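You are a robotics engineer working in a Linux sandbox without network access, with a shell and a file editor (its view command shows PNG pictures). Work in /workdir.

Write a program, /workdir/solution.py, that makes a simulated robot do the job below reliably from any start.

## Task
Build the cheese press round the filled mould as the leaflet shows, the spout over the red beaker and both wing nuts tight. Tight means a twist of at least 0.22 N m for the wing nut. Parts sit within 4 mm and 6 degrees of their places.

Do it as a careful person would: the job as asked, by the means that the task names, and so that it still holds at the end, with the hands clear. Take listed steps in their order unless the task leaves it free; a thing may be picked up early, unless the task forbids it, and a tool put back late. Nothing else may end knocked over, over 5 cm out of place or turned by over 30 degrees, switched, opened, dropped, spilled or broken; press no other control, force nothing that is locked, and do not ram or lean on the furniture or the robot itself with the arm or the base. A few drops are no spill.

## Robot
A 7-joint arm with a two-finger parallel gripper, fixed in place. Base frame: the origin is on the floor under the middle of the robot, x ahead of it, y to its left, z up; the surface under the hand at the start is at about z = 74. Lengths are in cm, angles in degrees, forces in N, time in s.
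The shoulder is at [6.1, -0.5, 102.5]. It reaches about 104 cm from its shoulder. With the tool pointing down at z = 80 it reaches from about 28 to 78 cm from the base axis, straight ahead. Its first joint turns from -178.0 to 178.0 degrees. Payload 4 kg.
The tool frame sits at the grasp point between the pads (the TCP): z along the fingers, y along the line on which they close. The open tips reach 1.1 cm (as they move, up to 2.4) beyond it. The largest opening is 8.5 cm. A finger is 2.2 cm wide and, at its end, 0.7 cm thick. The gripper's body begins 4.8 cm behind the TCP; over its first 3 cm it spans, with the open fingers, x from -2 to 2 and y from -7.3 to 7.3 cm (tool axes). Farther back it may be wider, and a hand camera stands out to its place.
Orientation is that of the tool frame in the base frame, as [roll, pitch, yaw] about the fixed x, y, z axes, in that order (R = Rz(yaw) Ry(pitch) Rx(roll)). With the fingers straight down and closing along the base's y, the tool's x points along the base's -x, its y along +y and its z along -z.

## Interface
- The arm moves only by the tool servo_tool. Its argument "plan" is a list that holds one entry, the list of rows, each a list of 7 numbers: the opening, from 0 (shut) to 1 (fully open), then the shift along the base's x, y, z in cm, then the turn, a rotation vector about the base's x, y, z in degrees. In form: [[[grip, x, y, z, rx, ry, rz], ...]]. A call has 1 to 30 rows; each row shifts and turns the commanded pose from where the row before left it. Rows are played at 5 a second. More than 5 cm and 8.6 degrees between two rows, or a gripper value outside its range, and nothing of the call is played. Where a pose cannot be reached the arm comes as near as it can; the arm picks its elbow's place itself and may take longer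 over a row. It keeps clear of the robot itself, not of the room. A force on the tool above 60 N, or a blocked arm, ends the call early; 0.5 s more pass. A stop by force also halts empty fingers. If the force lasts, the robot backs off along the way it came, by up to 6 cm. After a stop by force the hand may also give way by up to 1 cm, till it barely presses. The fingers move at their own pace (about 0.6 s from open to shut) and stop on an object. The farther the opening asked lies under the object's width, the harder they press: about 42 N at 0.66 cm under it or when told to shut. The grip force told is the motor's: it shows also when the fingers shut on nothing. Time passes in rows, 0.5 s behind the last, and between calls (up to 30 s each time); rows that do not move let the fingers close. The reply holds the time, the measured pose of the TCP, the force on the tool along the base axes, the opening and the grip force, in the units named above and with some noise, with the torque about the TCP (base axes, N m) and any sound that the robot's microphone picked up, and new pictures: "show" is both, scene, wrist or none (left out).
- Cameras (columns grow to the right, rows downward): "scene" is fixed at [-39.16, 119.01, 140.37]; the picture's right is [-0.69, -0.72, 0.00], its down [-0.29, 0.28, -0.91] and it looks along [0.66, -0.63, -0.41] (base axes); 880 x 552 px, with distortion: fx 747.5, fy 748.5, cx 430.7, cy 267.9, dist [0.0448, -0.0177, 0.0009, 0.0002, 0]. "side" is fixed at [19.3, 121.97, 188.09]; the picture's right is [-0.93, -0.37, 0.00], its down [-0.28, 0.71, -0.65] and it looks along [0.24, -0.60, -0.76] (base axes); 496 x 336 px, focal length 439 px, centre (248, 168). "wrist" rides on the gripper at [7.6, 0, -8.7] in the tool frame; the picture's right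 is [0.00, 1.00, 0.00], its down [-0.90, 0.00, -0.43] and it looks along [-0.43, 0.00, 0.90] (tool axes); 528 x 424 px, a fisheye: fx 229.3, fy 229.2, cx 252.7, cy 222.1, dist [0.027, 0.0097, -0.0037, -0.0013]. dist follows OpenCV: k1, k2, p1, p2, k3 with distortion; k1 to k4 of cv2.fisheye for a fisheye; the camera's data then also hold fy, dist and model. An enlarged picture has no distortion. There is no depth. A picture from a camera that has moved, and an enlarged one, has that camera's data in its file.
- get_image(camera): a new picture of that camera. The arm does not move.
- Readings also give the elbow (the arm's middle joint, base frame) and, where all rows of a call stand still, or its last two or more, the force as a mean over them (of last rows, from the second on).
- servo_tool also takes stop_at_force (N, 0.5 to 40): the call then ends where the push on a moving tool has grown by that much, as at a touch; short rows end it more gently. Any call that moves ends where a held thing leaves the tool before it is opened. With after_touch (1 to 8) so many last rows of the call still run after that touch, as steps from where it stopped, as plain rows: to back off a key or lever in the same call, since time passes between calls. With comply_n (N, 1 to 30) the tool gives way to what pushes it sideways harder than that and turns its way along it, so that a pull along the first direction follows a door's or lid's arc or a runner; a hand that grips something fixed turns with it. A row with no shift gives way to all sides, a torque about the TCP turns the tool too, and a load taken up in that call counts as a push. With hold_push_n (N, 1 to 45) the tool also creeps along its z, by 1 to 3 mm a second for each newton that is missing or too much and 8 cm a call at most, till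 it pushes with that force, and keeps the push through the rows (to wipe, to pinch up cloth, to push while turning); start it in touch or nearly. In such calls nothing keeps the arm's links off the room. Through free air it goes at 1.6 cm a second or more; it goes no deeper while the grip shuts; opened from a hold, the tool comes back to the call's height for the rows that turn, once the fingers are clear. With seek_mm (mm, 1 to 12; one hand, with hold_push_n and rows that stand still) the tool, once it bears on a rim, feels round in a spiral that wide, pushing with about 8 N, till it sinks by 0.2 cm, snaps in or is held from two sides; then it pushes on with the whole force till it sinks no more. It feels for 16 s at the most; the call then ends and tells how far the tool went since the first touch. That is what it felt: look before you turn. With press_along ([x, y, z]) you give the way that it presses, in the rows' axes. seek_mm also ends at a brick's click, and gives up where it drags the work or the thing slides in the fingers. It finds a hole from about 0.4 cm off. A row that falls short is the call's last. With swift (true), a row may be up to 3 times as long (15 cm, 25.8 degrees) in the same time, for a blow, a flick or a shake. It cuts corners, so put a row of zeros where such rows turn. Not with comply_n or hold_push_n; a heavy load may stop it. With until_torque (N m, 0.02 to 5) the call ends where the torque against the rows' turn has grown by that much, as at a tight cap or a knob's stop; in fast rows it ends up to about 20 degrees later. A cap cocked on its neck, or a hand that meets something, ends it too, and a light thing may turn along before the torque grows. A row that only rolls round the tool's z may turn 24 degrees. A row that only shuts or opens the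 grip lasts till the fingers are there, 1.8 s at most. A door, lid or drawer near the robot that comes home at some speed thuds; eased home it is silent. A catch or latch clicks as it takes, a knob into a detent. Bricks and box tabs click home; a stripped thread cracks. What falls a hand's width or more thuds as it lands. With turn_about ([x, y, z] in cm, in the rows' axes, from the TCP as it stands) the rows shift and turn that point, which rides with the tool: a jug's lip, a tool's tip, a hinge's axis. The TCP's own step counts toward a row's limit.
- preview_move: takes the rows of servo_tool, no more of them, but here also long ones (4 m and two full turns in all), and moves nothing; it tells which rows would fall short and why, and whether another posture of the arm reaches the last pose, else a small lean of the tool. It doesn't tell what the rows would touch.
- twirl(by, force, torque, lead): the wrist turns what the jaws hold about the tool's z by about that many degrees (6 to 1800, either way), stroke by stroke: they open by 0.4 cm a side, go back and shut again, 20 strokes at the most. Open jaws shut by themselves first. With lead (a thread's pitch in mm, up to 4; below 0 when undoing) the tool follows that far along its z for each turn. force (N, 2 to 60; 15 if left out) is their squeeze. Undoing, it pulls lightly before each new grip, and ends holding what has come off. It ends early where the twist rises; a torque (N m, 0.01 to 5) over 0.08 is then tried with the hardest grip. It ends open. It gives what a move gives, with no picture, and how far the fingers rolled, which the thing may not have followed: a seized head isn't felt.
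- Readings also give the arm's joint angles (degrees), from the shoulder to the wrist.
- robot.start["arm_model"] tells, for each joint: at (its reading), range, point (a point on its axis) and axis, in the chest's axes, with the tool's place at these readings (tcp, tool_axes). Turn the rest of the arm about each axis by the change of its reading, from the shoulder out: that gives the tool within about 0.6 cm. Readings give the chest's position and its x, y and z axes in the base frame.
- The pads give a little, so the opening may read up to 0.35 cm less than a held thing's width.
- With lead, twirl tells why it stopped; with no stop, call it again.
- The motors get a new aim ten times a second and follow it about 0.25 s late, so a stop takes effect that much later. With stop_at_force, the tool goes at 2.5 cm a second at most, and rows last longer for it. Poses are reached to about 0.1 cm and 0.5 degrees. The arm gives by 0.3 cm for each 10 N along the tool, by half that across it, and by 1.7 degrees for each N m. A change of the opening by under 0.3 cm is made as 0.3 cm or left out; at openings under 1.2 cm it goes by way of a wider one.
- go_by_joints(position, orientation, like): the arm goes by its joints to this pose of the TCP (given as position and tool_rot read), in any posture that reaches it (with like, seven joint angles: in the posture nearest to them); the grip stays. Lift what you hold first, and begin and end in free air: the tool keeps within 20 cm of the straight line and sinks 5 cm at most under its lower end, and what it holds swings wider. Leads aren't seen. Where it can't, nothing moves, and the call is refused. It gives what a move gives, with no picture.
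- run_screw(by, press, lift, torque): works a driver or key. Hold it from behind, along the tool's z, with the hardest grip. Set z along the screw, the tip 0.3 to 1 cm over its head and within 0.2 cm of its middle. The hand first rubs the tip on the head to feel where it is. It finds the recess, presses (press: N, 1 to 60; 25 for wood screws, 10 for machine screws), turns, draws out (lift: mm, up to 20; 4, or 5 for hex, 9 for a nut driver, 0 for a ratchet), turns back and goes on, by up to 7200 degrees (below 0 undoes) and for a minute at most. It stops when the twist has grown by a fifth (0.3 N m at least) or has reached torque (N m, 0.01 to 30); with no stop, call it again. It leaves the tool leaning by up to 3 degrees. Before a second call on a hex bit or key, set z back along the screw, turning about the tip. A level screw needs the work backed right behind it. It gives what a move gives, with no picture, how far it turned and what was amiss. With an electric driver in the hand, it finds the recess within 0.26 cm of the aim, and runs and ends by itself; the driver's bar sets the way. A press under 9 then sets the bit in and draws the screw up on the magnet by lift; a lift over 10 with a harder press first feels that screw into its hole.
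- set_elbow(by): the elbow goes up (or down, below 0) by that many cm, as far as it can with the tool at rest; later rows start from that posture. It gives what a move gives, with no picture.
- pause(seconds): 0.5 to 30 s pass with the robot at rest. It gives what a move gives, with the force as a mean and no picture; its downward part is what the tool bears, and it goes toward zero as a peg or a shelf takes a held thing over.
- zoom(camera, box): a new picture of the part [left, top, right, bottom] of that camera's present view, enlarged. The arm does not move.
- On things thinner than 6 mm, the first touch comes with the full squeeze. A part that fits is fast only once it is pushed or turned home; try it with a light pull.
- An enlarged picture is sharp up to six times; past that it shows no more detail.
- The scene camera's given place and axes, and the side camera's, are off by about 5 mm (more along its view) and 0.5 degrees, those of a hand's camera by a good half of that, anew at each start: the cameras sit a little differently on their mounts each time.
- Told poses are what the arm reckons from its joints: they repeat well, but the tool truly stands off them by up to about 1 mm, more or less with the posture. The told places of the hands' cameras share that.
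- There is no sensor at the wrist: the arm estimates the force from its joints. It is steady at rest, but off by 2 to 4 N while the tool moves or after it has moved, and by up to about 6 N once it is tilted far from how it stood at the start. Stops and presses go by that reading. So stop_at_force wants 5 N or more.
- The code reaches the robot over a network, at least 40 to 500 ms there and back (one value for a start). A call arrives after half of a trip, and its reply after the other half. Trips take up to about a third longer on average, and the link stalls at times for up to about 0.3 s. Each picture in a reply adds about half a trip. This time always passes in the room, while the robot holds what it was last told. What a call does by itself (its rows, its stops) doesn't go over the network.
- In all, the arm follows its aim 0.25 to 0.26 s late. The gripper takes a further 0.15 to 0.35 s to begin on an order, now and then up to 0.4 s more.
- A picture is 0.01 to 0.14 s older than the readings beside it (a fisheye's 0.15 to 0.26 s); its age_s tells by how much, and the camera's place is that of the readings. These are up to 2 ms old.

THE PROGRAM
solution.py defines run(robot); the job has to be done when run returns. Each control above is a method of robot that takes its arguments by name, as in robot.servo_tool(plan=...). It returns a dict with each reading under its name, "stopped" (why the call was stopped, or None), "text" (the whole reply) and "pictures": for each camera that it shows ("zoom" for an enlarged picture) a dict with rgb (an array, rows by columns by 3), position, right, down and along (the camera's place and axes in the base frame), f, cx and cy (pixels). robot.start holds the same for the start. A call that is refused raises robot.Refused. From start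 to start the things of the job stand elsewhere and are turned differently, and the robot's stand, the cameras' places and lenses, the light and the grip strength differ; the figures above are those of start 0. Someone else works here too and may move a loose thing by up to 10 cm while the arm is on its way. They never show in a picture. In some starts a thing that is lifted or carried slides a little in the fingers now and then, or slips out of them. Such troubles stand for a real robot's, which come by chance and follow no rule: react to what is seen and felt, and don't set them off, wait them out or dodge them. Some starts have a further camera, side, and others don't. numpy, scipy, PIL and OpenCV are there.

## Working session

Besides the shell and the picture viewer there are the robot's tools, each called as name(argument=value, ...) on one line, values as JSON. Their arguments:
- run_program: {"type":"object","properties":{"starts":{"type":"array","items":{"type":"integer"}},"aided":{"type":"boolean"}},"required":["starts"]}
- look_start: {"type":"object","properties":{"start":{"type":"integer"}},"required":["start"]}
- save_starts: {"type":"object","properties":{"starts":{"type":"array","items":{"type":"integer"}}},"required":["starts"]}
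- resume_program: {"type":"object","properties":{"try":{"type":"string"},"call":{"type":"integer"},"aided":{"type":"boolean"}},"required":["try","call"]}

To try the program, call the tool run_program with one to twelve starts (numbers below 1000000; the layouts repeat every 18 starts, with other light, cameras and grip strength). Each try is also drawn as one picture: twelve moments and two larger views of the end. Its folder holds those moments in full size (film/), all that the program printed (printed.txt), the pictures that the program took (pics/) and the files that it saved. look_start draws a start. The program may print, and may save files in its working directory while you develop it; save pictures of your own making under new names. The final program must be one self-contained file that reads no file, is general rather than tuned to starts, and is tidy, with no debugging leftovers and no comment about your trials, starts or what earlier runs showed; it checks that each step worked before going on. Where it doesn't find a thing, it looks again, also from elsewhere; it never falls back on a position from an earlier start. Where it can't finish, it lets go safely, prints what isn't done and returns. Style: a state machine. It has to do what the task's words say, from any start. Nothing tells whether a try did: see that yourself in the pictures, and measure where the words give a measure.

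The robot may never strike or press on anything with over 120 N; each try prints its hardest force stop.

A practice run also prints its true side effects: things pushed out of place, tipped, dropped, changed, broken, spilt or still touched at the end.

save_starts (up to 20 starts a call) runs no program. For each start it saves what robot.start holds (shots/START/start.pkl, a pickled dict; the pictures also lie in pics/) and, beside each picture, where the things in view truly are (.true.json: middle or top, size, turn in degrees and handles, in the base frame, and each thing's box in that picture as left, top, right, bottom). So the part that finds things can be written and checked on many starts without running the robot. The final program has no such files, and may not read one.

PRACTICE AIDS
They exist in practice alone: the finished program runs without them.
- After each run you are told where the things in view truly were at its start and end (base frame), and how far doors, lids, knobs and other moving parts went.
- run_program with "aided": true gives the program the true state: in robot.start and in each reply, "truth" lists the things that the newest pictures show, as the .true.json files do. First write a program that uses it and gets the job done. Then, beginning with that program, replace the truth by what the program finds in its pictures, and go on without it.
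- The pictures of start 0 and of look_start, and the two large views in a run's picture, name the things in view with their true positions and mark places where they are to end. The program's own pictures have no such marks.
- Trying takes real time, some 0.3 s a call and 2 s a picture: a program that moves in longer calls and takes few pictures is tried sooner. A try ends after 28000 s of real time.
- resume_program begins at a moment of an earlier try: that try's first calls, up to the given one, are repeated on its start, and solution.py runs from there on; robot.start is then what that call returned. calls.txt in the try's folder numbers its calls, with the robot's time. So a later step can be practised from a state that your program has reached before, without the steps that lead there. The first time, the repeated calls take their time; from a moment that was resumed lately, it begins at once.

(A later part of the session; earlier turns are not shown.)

View /workdir/v/a.png

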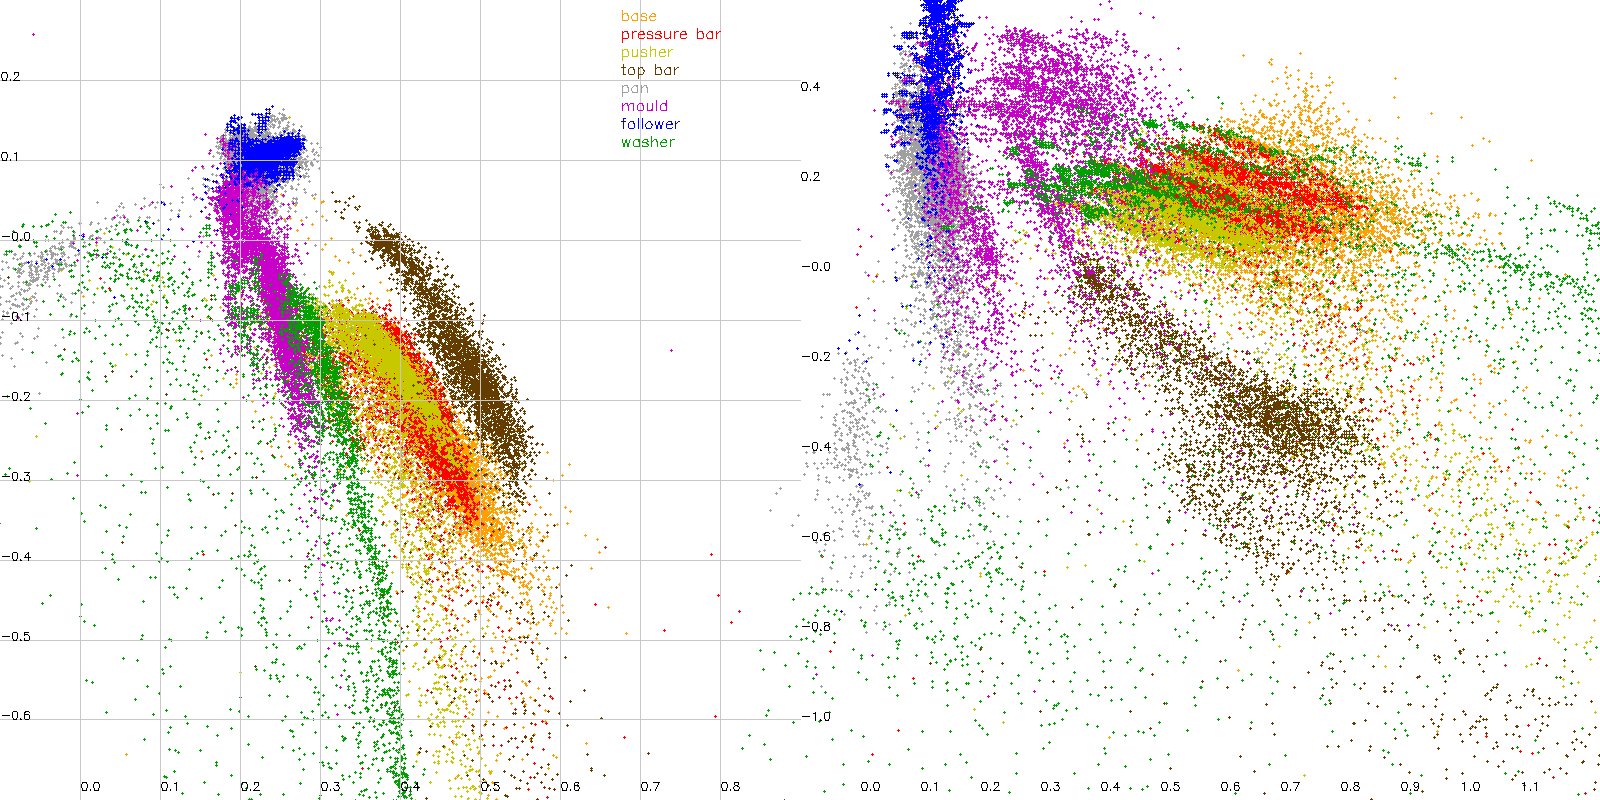

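```bash
cd /workdir; for s in 18 19 21 23 24 25 30 31 32 33 34 35; do echo "--- $s"; grep -a -E "^\[[0-9]+\] (==|SETBACK)" runs/022_start$s/log.txt | awk '/==/{p=$0} /SETBACK/{print substr(p,1,46) " || " substr($0,1,110)}' | uniq -f1 | head -9; tail -2 runs/022_start$s/log.txt | cut -c1-60| tr '\n' ' '; echo; done
```

```text
--- 18
[256] == pusher cost 0.3 tilt 10 az 17->30 [-0 || [289] SETBACK the pusher does not go into its place
[348] == spring cup cost 1.0 tilt 26 az 28->30 || [354] SETBACK the spring cup is not where it was
[609] == washer cost 1.4 tilt 26 az -63->15 [- || [623] SETBACK the arm was stopped on its way: stopped in row 6: the held thing left the tool; the commanded po
[751] == wing nut cost 44.9 tilt 2 az 28->-30  || [769] SETBACK the arm was stopped on its way: stopped in row 6: the held thing left the tool; the commanded po
[971] == nut span 90 tilt 16.0 || [1276] SETBACK the wing nut does not sit on its rod as it should
[1418] scene shot 271 [1418] cpu 95.78 
--- 19
[97] == beaker cost 4.2 tilt 42 az 47->-11 [-0 || [105] SETBACK the beaker is not where it was
[505] == spring cup cost 0.7 tilt 18 az -45->1 || [551] SETBACK the spring cup does not go into its place
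[898] == wing nut cost 3.0 tilt 22 az -30->64  || [924] SETBACK the arm was stopped on its way: out of reach
[898] == wing nut cost 3.0 tilt 22 az -30->64  || [930] SETBACK the arm was stopped on its way: out of reach
[898] == wing nut cost 3.0 tilt 22 az -30->64  || [935] SETBACK the arm was stopped on its way: out of reach
[898] == wing nut cost 3.0 tilt 22 az -30->64  || [940] SETBACK the arm was stopped on its way: out of reach
[898] == wing nut cost 3.0 tilt 22 az -30->64  || [946] SETBACK the arm was stopped on its way: out of reach
[898] == wing nut cost 3.0 tilt 22 az -30->64  || [951] SETBACK the arm was stopped on its way: out of reach
[898] == wing nut cost 3.0 tilt 22 az -30->64  || [957] SETBACK the arm was stopped on its way: out of reach
[981]      loose route 1 [992] cpu 89.49 
--- 21
[110] == pan cost 1.6 tilt 26 az 42->55 [-2.97 || [145] SETBACK the pan does not go into its place
[261] == pusher cost 0.6 tilt 10 az -31->10 [- || [294] SETBACK found no way to carry the pressure bar
[261] == pusher cost 0.6 tilt 10 az -31->10 [- || [339] SETBACK found no way to carry the pressure bar
[261] == pusher cost 0.6 tilt 10 az -31->10 [- || [385] SETBACK found no way to carry the pressure bar
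[261] == pusher cost 0.6 tilt 10 az -31->10 [- || [432] SETBACK found no way to carry the pressure bar
[261] == pusher cost 0.6 tilt 10 az -31->10 [- || [478] SETBACK found no way to carry the pressure bar
[261] == pusher cost 0.6 tilt 10 az -31->10 [- || [524] SETBACK found no way to carry the pressure bar
[261] == pusher cost 0.6 tilt 10 az -31->10 [- || [571] SETBACK found no way to carry the pressure bar
[261] == pusher cost 0.6 tilt 10 az -31->10 [- || [618] SETBACK found no way to carry the pressure bar
[619]      loose route 1 [622] cpu 61.82 
--- 23
[410] == spring cost 1.1 tilt 18 az 255->17 [- || [430] SETBACK the arm was stopped on its way: stopped in row 4: the held thing left the tool; the commanded po
[1268] scene shot 219 [1268] cpu 78.96 
--- 24
[355] == spring cup cost 0.5 tilt 18 az -30->2 || [398] SETBACK the spring cup does not go into its place
[465] == spring cost 0.9 tilt 26 az 27->26 [-0 || [471] SETBACK the spring is not where it was
[739] == wing nut cost 1.8 tilt 16 az -60->61  || [752] SETBACK the arm was stopped on its way: stopped in row 6: the held thing left the tool; the commanded po
[771] == wing nut cost 37.4 tilt -30 az -49->6 || [780] SETBACK the wing nut is not where it was
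[883] == wing nut cost 37.4 tilt -30 az -49->6 || [891] SETBACK the wing nut is not where it was
[910] == wing nut cost 37.4 tilt -30 az -49->6 || [918] SETBACK the wing nut is not where it was
[937] == wing nut cost 37.4 tilt -30 az -49->6 || [944] SETBACK the wing nut is not where it was
[963] == wing nut cost 37.4 tilt -30 az -49->6 || [971] SETBACK the wing nut is not where it was
[990] == wing nut cost 37.4 tilt -30 az -49->6 || [998] SETBACK the wing nut is not where it was
[1090]   STOP None ['out of reach, approached as far as the  [1090] cpu 88.23 
--- 25
[274] == pusher cost 0.6 tilt 10 az 89->13 [-0 || [304] SETBACK found no way to carry the pressure bar
[732] == wing nut cost 0.4 tilt 0 az -0->93 [0 || [736] SETBACK the wing nut is not where it was
[1310] == gauge rod cost 0.1 tilt 18 az 7->13  || [1324] SETBACK the arm was stopped on its way: stopped in row 5: the held thing left the tool; the commanded p
[1379] scene shot 279 [1379] cpu 82.87 
--- 30
[117] == draining plate cost 8.0 tilt 42 az 10 || [155] SETBACK the draining plate does not go into its place
[311] == spring cup cost 1.0 tilt 26 az -75->3 || [350] SETBACK the spring cup does not go into its place
[734] == wing nut cost 0.4 tilt 0 az -0->103 [ || [738] SETBACK the wing nut is not where it was
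[1386] scene shot 228 [1386] cpu 84.83 
--- 31
[386] == spring cup cost 2.0 tilt 18 az 105->- || [422] SETBACK the spring cup does not go into its place
[976] == nut span 180 tilt 0.0 || [1293] SETBACK the wing nut does not get tight
[1317] == nut span 180 tilt 0.0 || [1476] SETBACK the wing nut does not get tight
[1497] == nut span 180 tilt 0.0 || [1638] SETBACK the wing nut does not get tight
[1660] == nut span 180 tilt 0.0 || [1798] SETBACK the wing nut does not get tight
[1819] == nut span 180 tilt 0.0 || [1959] SETBACK the wing nut does not get tight
[1980] == nut span 180 tilt 0.0 || [2110] SETBACK the wing nut does not get tight
[2131] == nut span 180 tilt 0.0 || [2265] SETBACK the wing nut does not get tight
[2287] == nut span 180 tilt 0.0 || [2422] SETBACK the wing nut does not get tight
[2423]      loose route 1 [2427] cpu 97.05 
--- 32
[587] == top bar cost 0.6 tilt 2 az 0->94 [-0. || [628] SETBACK the top bar does not go into its place
[891] == wing nut cost 0.4 tilt 0 az -30->99 [ || [895] SETBACK the wing nut is not where it was
[1488] scene shot 213 [1488] cpu 85.32 
--- 33
[947] == nut span 180 tilt 0.0 || [1268] SETBACK the wing nut does not get tight
[1502] == nut span 180 tilt 0.0 || [1622] SETBACK the wing nut does not get tight
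[1640] == nut span 180 tilt 0.0 || [1769] SETBACK the wing nut does not get tight
[1787] == nut span 180 tilt 0.0 || [1913] SETBACK the wing nut does not get tight
[1931] == nut span 180 tilt 0.0 || [2049] SETBACK the wing nut does not get tight
[2067] == nut span 180 tilt 0.0 || [2189] SETBACK the wing nut does not get tight
[2207] == nut span 180 tilt 0.0 || [2333] SETBACK the wing nut does not get tight
[2351] == nut span 180 tilt 0.0 || [2478] SETBACK the wing nut does not get tight
[2480]      loose route 1 [2484] cpu 101.77 
--- 34
[631] == wing nut cost 1.6 tilt 0 az -0->111 [ || [637] SETBACK the wing nut is not where it was
[767] == wing nut cost 0.5 tilt 0 az -0->94 [0 || [771] SETBACK the wing nut is not where it was
[1244] scene shot 230 [1244] cpu 85.71 
--- 35
[54] == beaker cost 4.3 tilt 42 az 45->-14 [-0 || [62] SETBACK the beaker is not where it was
[1395] scene shot 230 [1395] cpu 78.63 
```

```bash
cd /workdir; for s in 18 23 24 25; do echo "--- $s"; grep -a -B4 "STOP.*left the tool" runs/022_start$s/log.txt | grep -a -v "] S " | cut -c1-150 | head -10; done; echo; sed -n '/== washer cost 1.4/,/== wing nut/p' runs/022_start18/log.txt | grep -a -E "washer" | cut -c1-120 | head; sed -n '/\[410\] == spring/,/== top bar/p' runs/022_start23/log.txt | grep -a -E "spring " | cut -c1-120 | head -8; head -c 1500 runs/022_start23/calls.txt | tail -5
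```

```text
--- 18
[614]      q [  65   40   30  114   11   36 -111] [  44   37    0  114   37   44 -137] 2
[614]   fit approach washer #144 sup 0.83 [41.76 15.68 74.03] yaw -66.81 lean 0.0
[620]   feel short 0.0 off mm [ 0.25  0.33 -0.8 ] F [-0.2 -0.7  0.4]
[622]   grip 1.4 2.31 29.9
[623]   STOP stopped in row 6: the held thing left the tool; the commanded pose is now the measured one [] [  64.4   40.3   31.1  112.9    8.4   38.7 
--
[759]      q [  6  42 -41 110  42  42 -45] [ 34  34   0 111   0  33  -6] 2
[759]   fit approach wing nut #177 sup 0.69 [43.15 24.87 74.91] yaw -62.03 lean 90.0
[765]   feel short 0.0 off mm [-0.19  0.42 -0.12] F [-2.1  0.3  0.2]
[766]   grip 3.5 4.49 27.1
--- 23
[424]   grip 1.2 2.15 31.6
[426]   fit measure_held spring #103 sup 0.84 [ 40.97 -39.8   77.91] yaw -111.27 lean 0.7
[426]   fit measure_held spring #103 sup 0.74 [ 40.99 -39.73  77.72] yaw -111.27 lean 1.1
[426]     held d [-0.   -0.01  0.01] [-0.15  0.27 -0.05]
[430]   STOP stopped in row 4: the held thing left the tool; the commanded pose is now the measured one [] [ -9.3  37.6  29.9  99.7  -3.6  36.4 -55.2]
--- 24
[744]      q [-21  33  -9 116  41  25 -84] [-14  33   0 117  32  22 -75] 1
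[744]   fit approach wing nut #146 sup 0.70 [ 48.08 -16.95  73.93] yaw -149.89 lean 0.0
[748]   feel short 0.0 off mm [ 0.11  0.09 -0.24] F [ 1.5 -2.   0.7]
[750]   grip 3.5 4.49 38.0
[752]   STOP stopped in row 6: the held thing left the tool; the commanded pose is now the measured one [] [-20.3  33.4  -8.5 116.4  40.8  24.9 -82.6]
--- 25
[1183]   grip -0.6 0.44 31.1
[1194]   fit measure_nut wing nut #249 sup 0.77 [67.15 29.41 96.09] yaw 155.05 lean 0.5
[1199]   grip 3.5 4.49 28.3
[1203]   STOP stopped in row 18: the held thing left the tool; the commanded pose is now the measured one [] [  3.2  64.9 -89.7  55.2  80.9  93.1 -48.
--
[1208]   grip 3.5 4.49 28.6
[1211]   fit measure_nut wing nut #251 sup 0.78 [67.12 29.46 96.09] yaw 144.23 lean 0.5
[1214]   grip 3.5 4.49 31.1
[1218]   STOP stopped in row 15: the held thing left the tool; the commanded pose is now the measured one [] [  3.6  65.3 -90.4  55.2  82.2  94.2 -50.
--

[609] == washer cost 1.4 tilt 26 az -63->15 [-0.43  0.    2.77]
[614]   fit approach washer #144 sup 0.83 [41.76 15.68 74.03] yaw -66.81 lean 0.0
[634]   found washer [41.75 15.63 74.03] yaw -6 lean 0 #150
[645] == washer cost 1.4 tilt 18 az -66->15 [-0.34  0.    2.76]
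[651]   fit approach washer #162 sup 0.88 [41.73 15.61 74.03] yaw -70.19 lean 0.0
[661]   fit measure_held washer #163 sup 0.90 [41.78 15.63 78.06] yaw -69.99 lean 1.5
[661]   fit measure_held washer #163 sup 0.88 [41.78 15.64 78.05] yaw -69.99 lean 2.6
[667]   fit measure_held washer #164 sup 0.91 [62.65 14.47 98.27] yaw 14.74 lean 0.6
[667]   fit measure_held washer #164 sup 0.67 [62.5  14.43 97.86] yaw 14.73 lean 0.6
[679]   fit release washer #167 sup 0.81 [64.6  15.09 95.46] yaw 14.99 lean 0.1
[410] == spring cost 1.1 tilt 18 az 255->17 [-0.38  0.    3.95]
[416]   fit approach spring #102 sup 0.91 [ 40.95 -39.79  74.  ] yaw -111.35 lean 0.0
[426]   fit measure_held spring #103 sup 0.84 [ 40.97 -39.8   77.91] yaw -111.27 lean 0.7
[426]   fit measure_held spring #103 sup 0.74 [ 40.99 -39.73  77.72] yaw -111.27 lean 1.1
[448]   found spring [ 43.15 -37.7   73.91] yaw 0 lean 0 #114
[448] == spring cost 1.1 tilt 18 az 255->17 [-0.38  0.    3.95]
[454]   fit approach spring #120 sup 0.87 [ 43.22 -37.66  73.91] yaw -109.12 lean 0.0
[463]   fit measure_held spring #121 sup 0.76 [ 43.21 -37.69  77.91] yaw -109.38 lean 0.3
83 94.8 s servo_tool
84 96.0 s servo_tool
85 98.2 s servo_tool
86 99.6 s servo_tool
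87 
```

```bash
cd /workdir; for s in 18 19 21 24 30 31 32; do echo "--- $s"; grep -a -B12 -A14 "SETBACK.*does not go" runs/022_start$s/log.txt | grep -a -E "feel|mouth|held d|SETBACK|base" | cut -c1-125; done
```

```text
--- 18
[270]     held d [ 0.28 -0.01  0.35] [-0.09  2.43 -0.01]
[275]     held d [-0.12 -0.02  1.61] [0.19 0.16 0.04]
[275]   fit fit_base base #72 sup 0.99 [64.59 25.05 74.05] yaw -89.99 lean 0.0
[275]   fit measure_mouth mouth #73 sup 0.93 [ 0.04  0.2  -0.01] yaw 0.00 lean 0.0
[284]   feel short 0.0 off mm [0.23 0.53 0.09] F [-0.3  0.5 -0.2]
[286]   feel short 0.0 off mm [0.33 0.63 3.09] F [-1.3  1.6  3.2]
[289] SETBACK the pusher does not go into its place
[293]     held d [-0.12 -0.02  1.6 ] [ 0.31 -0.81  0.06]
[293]   fit fit_base base #75 sup 0.99 [64.59 25.05 74.04] yaw -90.02 lean 0.0
[293]   fit measure_mouth mouth #76 sup 0.94 [ 0.03  0.21 -0.01] yaw 0.00 lean 0.0
[299]   feel short 0.0 off mm [ 0.01  0.4  -0.18] F [-0.9  0.1  1. ]
[301]   feel short 0.0 off mm [0.71 0.7  2.92] F [-0.7  0.1  5.6]
--- 19
[524]     held d [0.05 0.   0.01] [-0.02 -0.25 -0.01]
[532]     held d [0.04 0.   0.01] [-0.   -0.23 -0.  ]
[532]   fit fit_base base #145 sup 0.91 [69.88 19.93 73.84] yaw -85.66 lean 0.0
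[532]   fit measure_mouth mouth #146 sup 0.89 [ 0.01 -0.    0.  ] yaw -0.00 lean 0.0
[542]   feel short 0.0 off mm [ 0.4  -0.41 -1.01] F [ 2.8 -0.6  3.1]
[548]   feel short 3.74 off mm [ 0.31 -0.21 37.39] F [1.3 0.4 1.7]
[551] SETBACK the spring cup does not go into its place
[556]     held d [0.04 0.   0.01] [-0.  -0.3 -0. ]
[556]   fit fit_base base #148 sup 0.88 [69.91 19.92 73.85] yaw -85.67 lean 0.0
[556]   fit measure_mouth mouth #149 sup 0.80 [ 0.01 -0.    0.  ] yaw -0.00 lean 0.0
[567]   feel short 0.0 off mm [-0.18  0.3   0.38] F [ 2.  -1.1  3.5]
[573]   feel short 0.0 off mm [ 0.02  0.4  -0.62] F [1.8 0.7 4.5]
--- 21
[125]     held d [-0.1  -0.01 -0.01] [-0.36  0.92 -0.01]
[135]     held d [ 0.28 -0.03 -0.22] [-0.05  0.6   0.01]
[135]   fit fit_base base #71 sup 0.99 [71.47 19.75 73.94] yaw -95.16 lean 0.0
[135]   fit measure_mouth mouth #72 sup 1.00 [-0.01  0.03 -0.  ] yaw 0.00 lean 0.0
[144]   feel short 0.35 off mm [0.09 0.04 3.48] F [-0.2  2.4  2.4]
[145] SETBACK the pan does not go into its place
[148]     held d [ 0.2  -0.07 -0.09] [-0.5  -0.67 -0.11]
[148]   fit fit_base base #74 sup 0.83 [71.47 19.74 73.93] yaw -95.22 lean 0.0
[148]   fit measure_mouth mouth #75 sup 0.72 [0.01 0.04 0.  ] yaw 0.00 lean 0.0
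[154]   feel short 0.0 off mm [0.09 0.52 1.94] F [-2.2  1.   2.3]
[169]   feel short 0.0 off mm [-0.05  0.19  0.09] F [0.1 1.  3. ]
--- 24
[374]     held d [0.04 0.   0.05] [-0.01 -0.21 -0.  ]
[383]     held d [0.05 0.   0.05] [ 0.02 -0.36  0.01]
[383]   fit fit_base base #83 sup 0.91 [69.87 15.99 73.92] yaw -93.67 lean 0.0
[383]   fit measure_mouth mouth #84 sup 0.91 [-0.01 -0.   -0.  ] yaw 0.00 lean 0.0
[390]   feel short 0.0 off mm [ 0.38 -0.08 -0.68] F [-1. -1.  1.]
[395]   feel short 3.78 off mm [ 0.48  0.12 37.82] F [-1.3 -1.3  0.2]
[398] SETBACK the spring cup does not go into its place
[403]     held d [0.06 0.   0.05] [ 0.02 -0.65  0.01]
[403]   fit fit_base base #86 sup 0.88 [69.85 16.01 73.93] yaw -93.67 lean 0.0
[403]   fit measure_mouth mouth #87 sup 0.89 [-0.01 -0.01 -0.  ] yaw -0.00 lean 0.0
[410]   feel short 0.0 off mm [ 0.09 -0.07  0.38] F [-0.6 -2.2  0.9]
[416]   feel short 0.0 off mm [-0.01  0.13 -0.62] F [-0.4 -1.2  1.3]
--- 30
[132]   fit measure_held draining plate #51 sup 0.85 [50.04 71.53 77.92] yaw -162.23 lean 0.4
[132]   fit measure_held draining plate #51 sup 0.86 [50.04 71.54 77.91] yaw -162.29 lean 0.5
[132]     held d [0.02 0.   0.12] [ 0.09 -0.2   0.11]
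[142]   fit measure_held draining plate #52 sup 0.80 [56.97 28.65 81.75] yaw 93.76 lean 0.4
[142]   fit measure_held draining plate #52 sup 0.80 [56.97 28.65 81.74] yaw 93.74 lean 0.4
[142]     held d [0.03 0.01 0.15] [ 0.17 -0.29  0.25]
[142]   fit fit_base base #53 sup 0.96 [61.82 29.01 73.94] yaw -86.25 lean 0.0
[142]   fit measure_mouth mouth #54 sup 0.81 [-0.1   0.01  0.  ] yaw 0.00 lean 0.0
[150]   feel short 0.0 off mm [-0.03 -0.11 -1.26] F [-0.7 -0.8  1.8]
[153]   feel short 0.64 off mm [-0.23 -0.    6.44] F [-1.8 -0.5  3.5]
[155] SETBACK the draining plate does not go into its place
[158]   fit measure_held draining plate #55 sup 0.52 [56.78 28.67 81.6 ] yaw 94.07 lean 0.6
[158]   fit measure_held draining plate #55 sup 0.83 [56.88 28.69 81.08] yaw 93.73 lean 0.7
[158]     held d [-0.35  0.01  0.55] [0.13 0.57 0.2 ]
[158]   fit fit_base base #56 sup 0.94 [61.8  29.03 73.94] yaw -86.23 lean 0.0
[158]   fit measure_mouth mouth #57 sup 0.80 [-0.08  0.02  0.  ] yaw 0.00 lean 0.0
[164]   feel short 0.0 off mm [-0.15 -0.26 -1.2 ] F [-0.8 -0.3  1.8]
[165]   feel short 0.0 off mm [0.15 0.44 0.3 ] F [-0.7 -0.3  3.6]
[328]     held d [ 0.    0.   -0.01] [-0.03 -0.48 -0.01]
[335]     held d [-0.    0.01 -0.01] [-0.   -0.34 -0.  ]
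[335]   fit fit_base base #86 sup 0.87 [61.81 29.03 73.95] yaw -86.19 lean 0.0
[335]   fit measure_mouth mouth #87 sup 1.00 [0.   0.01 0.  ] yaw 0.00 lean 0.0
[343]   feel short 0.0 off mm [-0.04  0.35 -0.28] F [-1.2  1.   1.1]
[348]   feel short 3.82 off mm [-0.23  0.25 38.22] F [0.1 1.1 1.3]
[350] SETBACK the spring cup does not go into its place
[354]     held d [ 0.01  0.   -0.01] [ 0.03 -0.85  0.01]
[354]   fit fit_base base #89 sup 0.88 [61.81 29.06 73.94] yaw -86.19 lean 0.0
[354]   fit measure_mouth mouth #90 sup 0.95 [-0.01 -0.    0.  ] yaw 0.00 lean 0.0
[362]   feel short 0.0 off mm [-0.26 -0.2  -0.4 ] F [-0.8  0.5  1.6]
[368]   feel short 0.0 off mm [-0.26  0.3  -1.4 ] F [-1.4  0.4  1.8]
--- 31
[401]     held d [-0.03  0.01 -0.04] [-0.03 -0.1  -0.01]
[407]     held d [-0.05  0.01 -0.03] [-0.01  0.16 -0.  ]
[407]   fit fit_base base #97 sup 0.89 [64.18 14.76 73.96] yaw -91.67 lean 0.0
[407]   fit measure_mouth mouth #98 sup 0.89 [ 0.04  0.01 -0.  ] yaw 0.00 lean 0.0
[414]   feel short 0.0 off mm [-0.02 -0.02 -0.31] F [0.1 0.1 3. ]
[419]   feel short 3.74 off mm [ 0.28  0.08 37.39] F [ 0.8 -0.7  0.9]
[422] SETBACK the spring cup does not go into its place
[427]     held d [-0.01  0.01 -0.03] [-0.02 -0.93 -0.01]
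[427]   fit fit_base base #100 sup 0.92 [64.2  14.75 73.97] yaw -91.65 lean 0.0
[427]   fit measure_mouth mouth #101 sup 0.89 [ 0.03  0.01 -0.  ] yaw 0.00 lean 0.0
[434]   feel short 0.0 off mm [-0.02 -0.   -0.47] F [ 1.  -0.2  2. ]
[440]   feel short 0.0 off mm [ 0.28 -0.4  -1.17] F [ 0.8 -0.3  2.2]
--- 32
[604]     held d [-0.07 -0.01 -0.01] [-0.05  1.07  0.09]
[612]     held d [-0.08 -0.01 -0.01] [0.   1.11 0.07]
[612]   fit fit_base base #119 sup 0.91 [60.18 24.9  73.95] yaw -85.98 lean 0.0
[612]   fit measure_mouth mouth #120 sup 0.84 [ 0.01  0.   -0.  ] yaw -0.00 lean 0.0
[626]   feel short 0.35 off mm [ 0.17 -0.38  3.55] F [ 0.9 -2.8 -2.7]
[628] SETBACK the top bar does not go into its place
[633]     held d [-0.1  -0.01 -0.02] [-0.03  1.9   0.05]
[633]   fit fit_base base #122 sup 0.83 [60.2  24.9  73.95] yaw -86.01 lean 0.0
[633]   fit measure_mouth mouth #123 sup 0.86 [ 0. -0. -0.] yaw -0.00 lean 0.0
[645]   feel short 0.0 off mm [ 1.01 -0.18  0.93] F [ 1.6  0.1 -2.2]
[648]   feel short 0.0 off mm [ 1.11 -0.48  1.03] F [ 0.1 -0.3  0.3]
```

```bash
cd /workdir; for s in 18 23 25 30 32 34 35; do echo "--- $s $(grep -a '== nut span' runs/022_start$s/log.txt | cut -d' ' -f5,7 | sort -u | cut -c1-8 | tr '\n' '|') N $(grep -a 'grip 3.5' runs/022_start$s/log.txt | tail -1 | awk '{print $NF}')"; grep -a "] S " runs/022_start$s/log.txt | awk '$6<22.3 {printf "%s %s %s m%s T%s L%s%s | ", substr($3,1,1),substr($4,1,1),substr($6,3,4),$8,$10,$12,($13=="True"?"!":"")} END{print ""}' | cut -c1-700; done
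```

```text
--- 18 180 0.0|90 16.0| N 26.5
n t .298 m180 T-0.04 L-1 | f t .289 m180 T-0.00 L-0 | f f .258 m180 T0.29 L0 | f t .227 m180 T0.10 L0 | f f .196 m180 T0.15 L1 | f t .164 m180 T-0.04 L-0 | f f .134 m180 T0.25 L1 | f t .105 m180 T-0.03 L4! | f f .105 m5 T0.30 L4 | n t .218 m180 T-0.04 L4 | n t .186 m180 T0.05 L2! | n t .185 m5 T0.50 L-1 | f t .096 m180 T-0.08 L3! | f t .096 m7 T0.31 L5 | f t .096 m180 T-0.11 L3! | f t .096 m9 T0.50 L7! | 
--- 23 180 0.0|90 28.0| N 28.9
n t .277 m180 T0.10 L0 | f t .281 m180 T0.05 L-1 | f f .250 m180 T0.10 L0 | f t .218 m180 T-0.01 L-1 | f f .187 m180 T0.13 L1 | f t .156 m180 T0.05 L-1 | f f .125 m180 T0.16 L1 | f t .113 m180 T0.03 L4! | f t .112 m5 T0.68 L1 | n t .224 m180 T0.10 L-1 | n t .221 m180 T0.01 L2! | n t .220 m5 T0.04 L2! | n t .221 m180 T-0.01 L2! | n t .220 m7 T0.57 L5 | 
--- 25 180 0.0|90 16.0| N 28.4
n t .287 m180 T0.07 L-1 | f t .281 m180 T-0.00 L0 | f f .249 m180 T0.14 L0 | f t .218 m180 T0.22 L-0 | f f .187 m180 T0.18 L-0 | f t .156 m180 T0.14 L0 | f f .125 m180 T0.20 L0 | f t .122 m180 T-0.02 L48! | f t .121 m5 T0.11 L0 | f t .122 m180 T0.00 L47! | f t .119 m7 T-0.04 L-0 | f t .116 m180 T-0.01 L2! | f t .116 m9 T0.29 L8! | f t .116 m180 T-0.02 L6! | f t .115 m11 T0.16 L8! | f t .117 m180 T0.00 L4! | f t .115 m5 T0.41 L1 | n t .210 m180 T0.08 L-1 | n t .204 m180 T-0.04 L6! | n t .203 m5 T0.42 L2 | 
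--- 30 180 0.0|90 16.0| N 28.5
n t .274 m180 T0.05 L0 | f t .278 m180 T0.13 L-0 | f f .247 m180 T0.02 L1 | f t .215 m180 T-0.02 L-0 | f f .203 m180 T-0.01 L0! | f f .202 m5 T0.04 L0 | f f .184 m180 T0.16 L0 | f t .182 m180 T-0.04 L0! | f t .180 m5 T0.02 L0 | f t .153 m180 T0.02 L0! | f f .151 m7 T0.08 L0 | f f .125 m180 T-0.03 L1! | f t .121 m9 T0.14 L-1 | f t .115 m180 T-0.04 L4! | f t .114 m11 T0.42 L7! | n t .257 m180 T-0.04 L1! | n t .256 m5 T0.11 L0 | n t .233 m180 T0.07 L-1! | n t .233 m7 T0.33 L7! | n t .234 m180 T-0.01 L1! | n t .233 m9 T0.42 L7! | 
--- 32 180 0.0| N 23.4
n t .276 m180 T-0.02 L-0 | f t .265 m180 T0.11 L0 | f t .202 m180 T0.00 L-0 | f t .140 m180 T0.22 L0 | f t .116 m180 T0.02 L4! | f t .115 m5 T0.48 L1 | n t .218 m180 T0.13 L0 | n t .155 m180 T-0.01 L0 | n t .156 m180 T-0.02 L7! | n t .155 m5 T0.43 L1 | 
--- 34 180 0.0| N 24.0
n t .284 m180 T0.13 L0 | f t .284 m180 T-0.03 L1 | f t .221 m180 T-0.00 L-0 | f t .159 m180 T0.08 L1 | f t .130 m180 T-0.02 L3! | f t .129 m5 T0.51 L2 | n t .209 m180 T0.11 L0 | n t .210 m180 T0.00 L3! | n t .209 m5 T0.44 L0 | 
--- 35 180 0.0|90 8.0| N 28.6
n t .280 m180 T-0.00 L-0 | f t .274 m180 T0.03 L1 | f f .243 m180 T0.11 L-0 | f t .211 m180 T0.06 L0 | f f .180 m180 T0.02 L-0 | f t .149 m180 T0.04 L1 | f f .118 m180 T0.09 L1 | f t .087 m180 T0.11 L-0 | f f .082 m180 T0.34 L11! | f f .082 m5 T0.39 L5 | n t .245 m180 T-0.03 L0! | n t .243 m5 T0.04 L-1 | n t .211 m180 T0.36 L-0 | n t .211 m5 T0.34 L5 | n t .212 m180 T-0.03 L5! | n t .211 m7 T0.47 L3 | 
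```

```bash
cd /workdir; for s in 18 19 23 25 30 31 32 33 34 35; do echo "$s: $(grep -a -E "fit (approach|measure_held) wing nut" runs/022_start$s/log.txt | awk '{printf "%s%s:%s%s ", substr($3,1,1),$6,$8,($NF>45?"L":"")}' | cut -c1-420)"; done; grep -a -A22 "\[898\] == wing" runs/022_start19/log.txt | cut -c1-160; grep -a -B14 "\[898\] == wing" runs/022_start19/log.txt | grep -a -E " q |==" | cut -c1-160
```

```text
18: a#168:0.68L m#169:0.74L m#169:0.76L m#170:0.74 m#170:0.76 a#171:0.64 m#172:0.65 m#172:0.58 m#173:0.57 m#173:0.61 a#177:0.69L a#193:0.63 m#194:0.75 m#194:0.74 m#195:0.64 m#195:0.68 
19: a#187:0.75L m#188:0.80L m#188:0.80L m#189:0.82 m#189:0.82 a#190:0.77 m#191:0.80 m#191:0.80 m#192:0.76 m#192:0.71 
23: a#144:0.83L m#145:0.78L m#145:0.79L m#146:0.82 m#146:0.80 a#147:0.74 m#148:0.76 m#148:0.72 m#149:0.85 m#149:0.85 a#153:0.78L m#154:0.78L m#154:0.84L m#155:0.80 m#155:0.80 a#156:0.68 m#157:0.75 m#157:0.80 m#158:0.69 m#158:0.71 
25: a#179:0.72 m#180:0.73 m#180:0.72 m#181:0.78 m#181:0.74 a#185:0.83L m#186:0.76L m#186:0.76L m#187:0.74L m#187:0.76L a#188:0.62L m#189:0.77L m#189:0.75L m#190:0.74 m#190:0.75 a#191:0.41 a#203:0.78 m#204:0.77 m#204:0.88 m#205:0.71 m#205:0.77 
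30: a#128:0.65L m#129:0.76L m#129:0.77L m#130:0.70 m#130:0.77 a#131:0.75 m#132:0.76 m#132:0.73 m#133:0.75 m#133:0.74 a#137:0.75L m#138:0.72L m#138:0.75L m#139:0.79L m#139:0.81L a#140:0.75L m#141:0.80L m#141:0.80L m#142:0.78 m#142:0.65 a#143:0.43 a#155:0.72 m#156:0.70 m#156:0.69 m#157:0.75 m#157:0.77 
31: a#133:0.68L m#134:0.75L m#134:0.74L m#135:0.72 m#135:0.81 a#136:0.70 m#137:0.71 m#137:0.73 m#138:0.70 m#138:0.74 a#142:0.67L m#143:0.79L m#143:0.79L m#144:0.67 m#144:0.81 a#145:0.66 m#146:0.76 m#146:0.75 m#147:0.76 m#147:0.76 
32: a#137:0.62L m#138:0.74L m#138:0.75L m#139:0.70 m#139:0.78 a#140:0.66 m#141:0.74 m#141:0.69 m#142:0.68 m#142:0.78 a#146:0.79L m#147:0.69L m#147:0.73L m#148:0.72L m#148:0.72L a#149:0.56L m#150:0.73L m#150:0.77L m#151:0.70 m#151:0.70 a#152:0.35 a#164:0.68 m#165:0.81 m#165:0.85 m#166:0.73 m#166:0.75 
33: a#123:0.72L m#124:0.85L m#124:0.83L m#125:0.83 m#125:0.81 a#126:0.70 m#127:0.76 m#127:0.82 m#128:0.75 m#128:0.75 a#132:0.71L m#133:0.75L m#133:0.76L m#134:0.75 m#134:0.78 a#135:0.71 m#136:0.72 m#136:0.77 m#137:0.86 m#137:0.85 
34: a#128:0.58L m#129:0.68L m#129:0.71L m#130:0.69L m#130:0.69L a#131:0.56L m#132:0.61L m#132:0.68L m#133:0.66 m#133:0.61 a#134:0.41 a#157:0.75 m#158:0.74 m#158:0.80 m#159:0.70 m#159:0.68 a#163:0.81L m#164:0.75L m#164:0.78L m#165:0.80L m#165:0.82L a#166:0.68L m#167:0.79L m#167:0.78L m#168:0.72 m#168:0.70 a#169:0.40 a#182:0.75 m#183:0.76 m#183:0.83 m#184:0.75 m#184:0.76 
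35: a#153:0.78L m#154:0.82L m#154:0.85L m#155:0.80 m#155:0.79 a#156:0.66 m#157:0.69 m#157:0.82 m#158:0.70 m#158:0.68 a#162:0.64L m#163:0.75L m#163:0.78L m#164:0.78 m#164:0.83 a#165:0.66 m#166:0.67 m#166:0.74 m#167:0.74 m#167:0.73 
[898] == wing nut cost 3.0 tilt 22 az -30->64 [-0.   -0.43  2.95]
[905]      q [   0   33  -16  125 -104  -24   67] [  12   31    0  126 -113  -16   74] 2
[905]   fit approach wing nut #190 sup 0.77 [50.04  0.93 73.86] yaw -119.39 lean 0.0
[913]   feel short 0.0 off mm [ 0.5   0.02 -0.53] F [ 2.5 -0.7  1.9]
[915]   grip 3.5 4.48 38.2
[917]   fit measure_held wing nut #191 sup 0.80 [50.11  0.9  78.07] yaw -119.34 lean 0.5
[917]   fit measure_held wing nut #191 sup 0.80 [50.12  0.9  78.11] yaw -119.33 lean 0.6
[917]     held d [ 0.01 -0.   -0.03] [ 0.   -0.31  0.07]
[917]      loose route 2
[924]   STOP None ['out of reach, approached as far as the arm can: row 13 (row 13: joint 7 at its end (1 is at the shoulder); short by 1.3 cm and 3.0 degrees)'
[924] SETBACK the arm was stopped on its way: out of reach
[924] RECOVER the arm was stopped on its way: out of reach
[930]   STOP None ['out of reach, approached as far as the arm can: row 1 (row 1: joint 7 at its end (1 is at the shoulder); short by 2.2 cm and 4.0 degrees)'] 
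[930] SETBACK the arm was stopped on its way: out of reach
[930] RECOVER the arm was stopped on its way: out of reach
[935]   STOP None ['out of reach, approached as far as the arm can: row 1 (row 1: joint 7 at its end (1 is at the shoulder); short by 2.3 cm and 5.0 degrees)'] 
[935] SETBACK the arm was stopped on its way: out of reach
[935] RECOVER the arm was stopped on its way: out of reach
[940]   STOP None ['out of reach, approached as far as the arm can: row 1 (row 1: joint 7 at its end (1 is at the shoulder); short by 2.3 cm and 5.0 degrees)'] 
[940] SETBACK the arm was stopped on its way: out of reach
[940] RECOVER the arm was stopped on its way: out of reach
[946]   STOP None ['out of reach, approached as far as the arm can: row 1 (row 1: joint 7 at its end (1 is at the shoulder); short by 2.3 cm and 5.0 degrees)'] 
[946] SETBACK the arm was stopped on its way: out of reach
[864]      q [  97   65   63  130   25  -14 -101] [  56   46    0  129  112   48 -175] 2
[887]      q [ -27   72  -49   59 -158  -97  137] [ -9  63   0  61 -14  95 -17] 2
[898] == wing nut cost 3.0 tilt 22 az -30->64 [-0.   -0.43  2.95]
```

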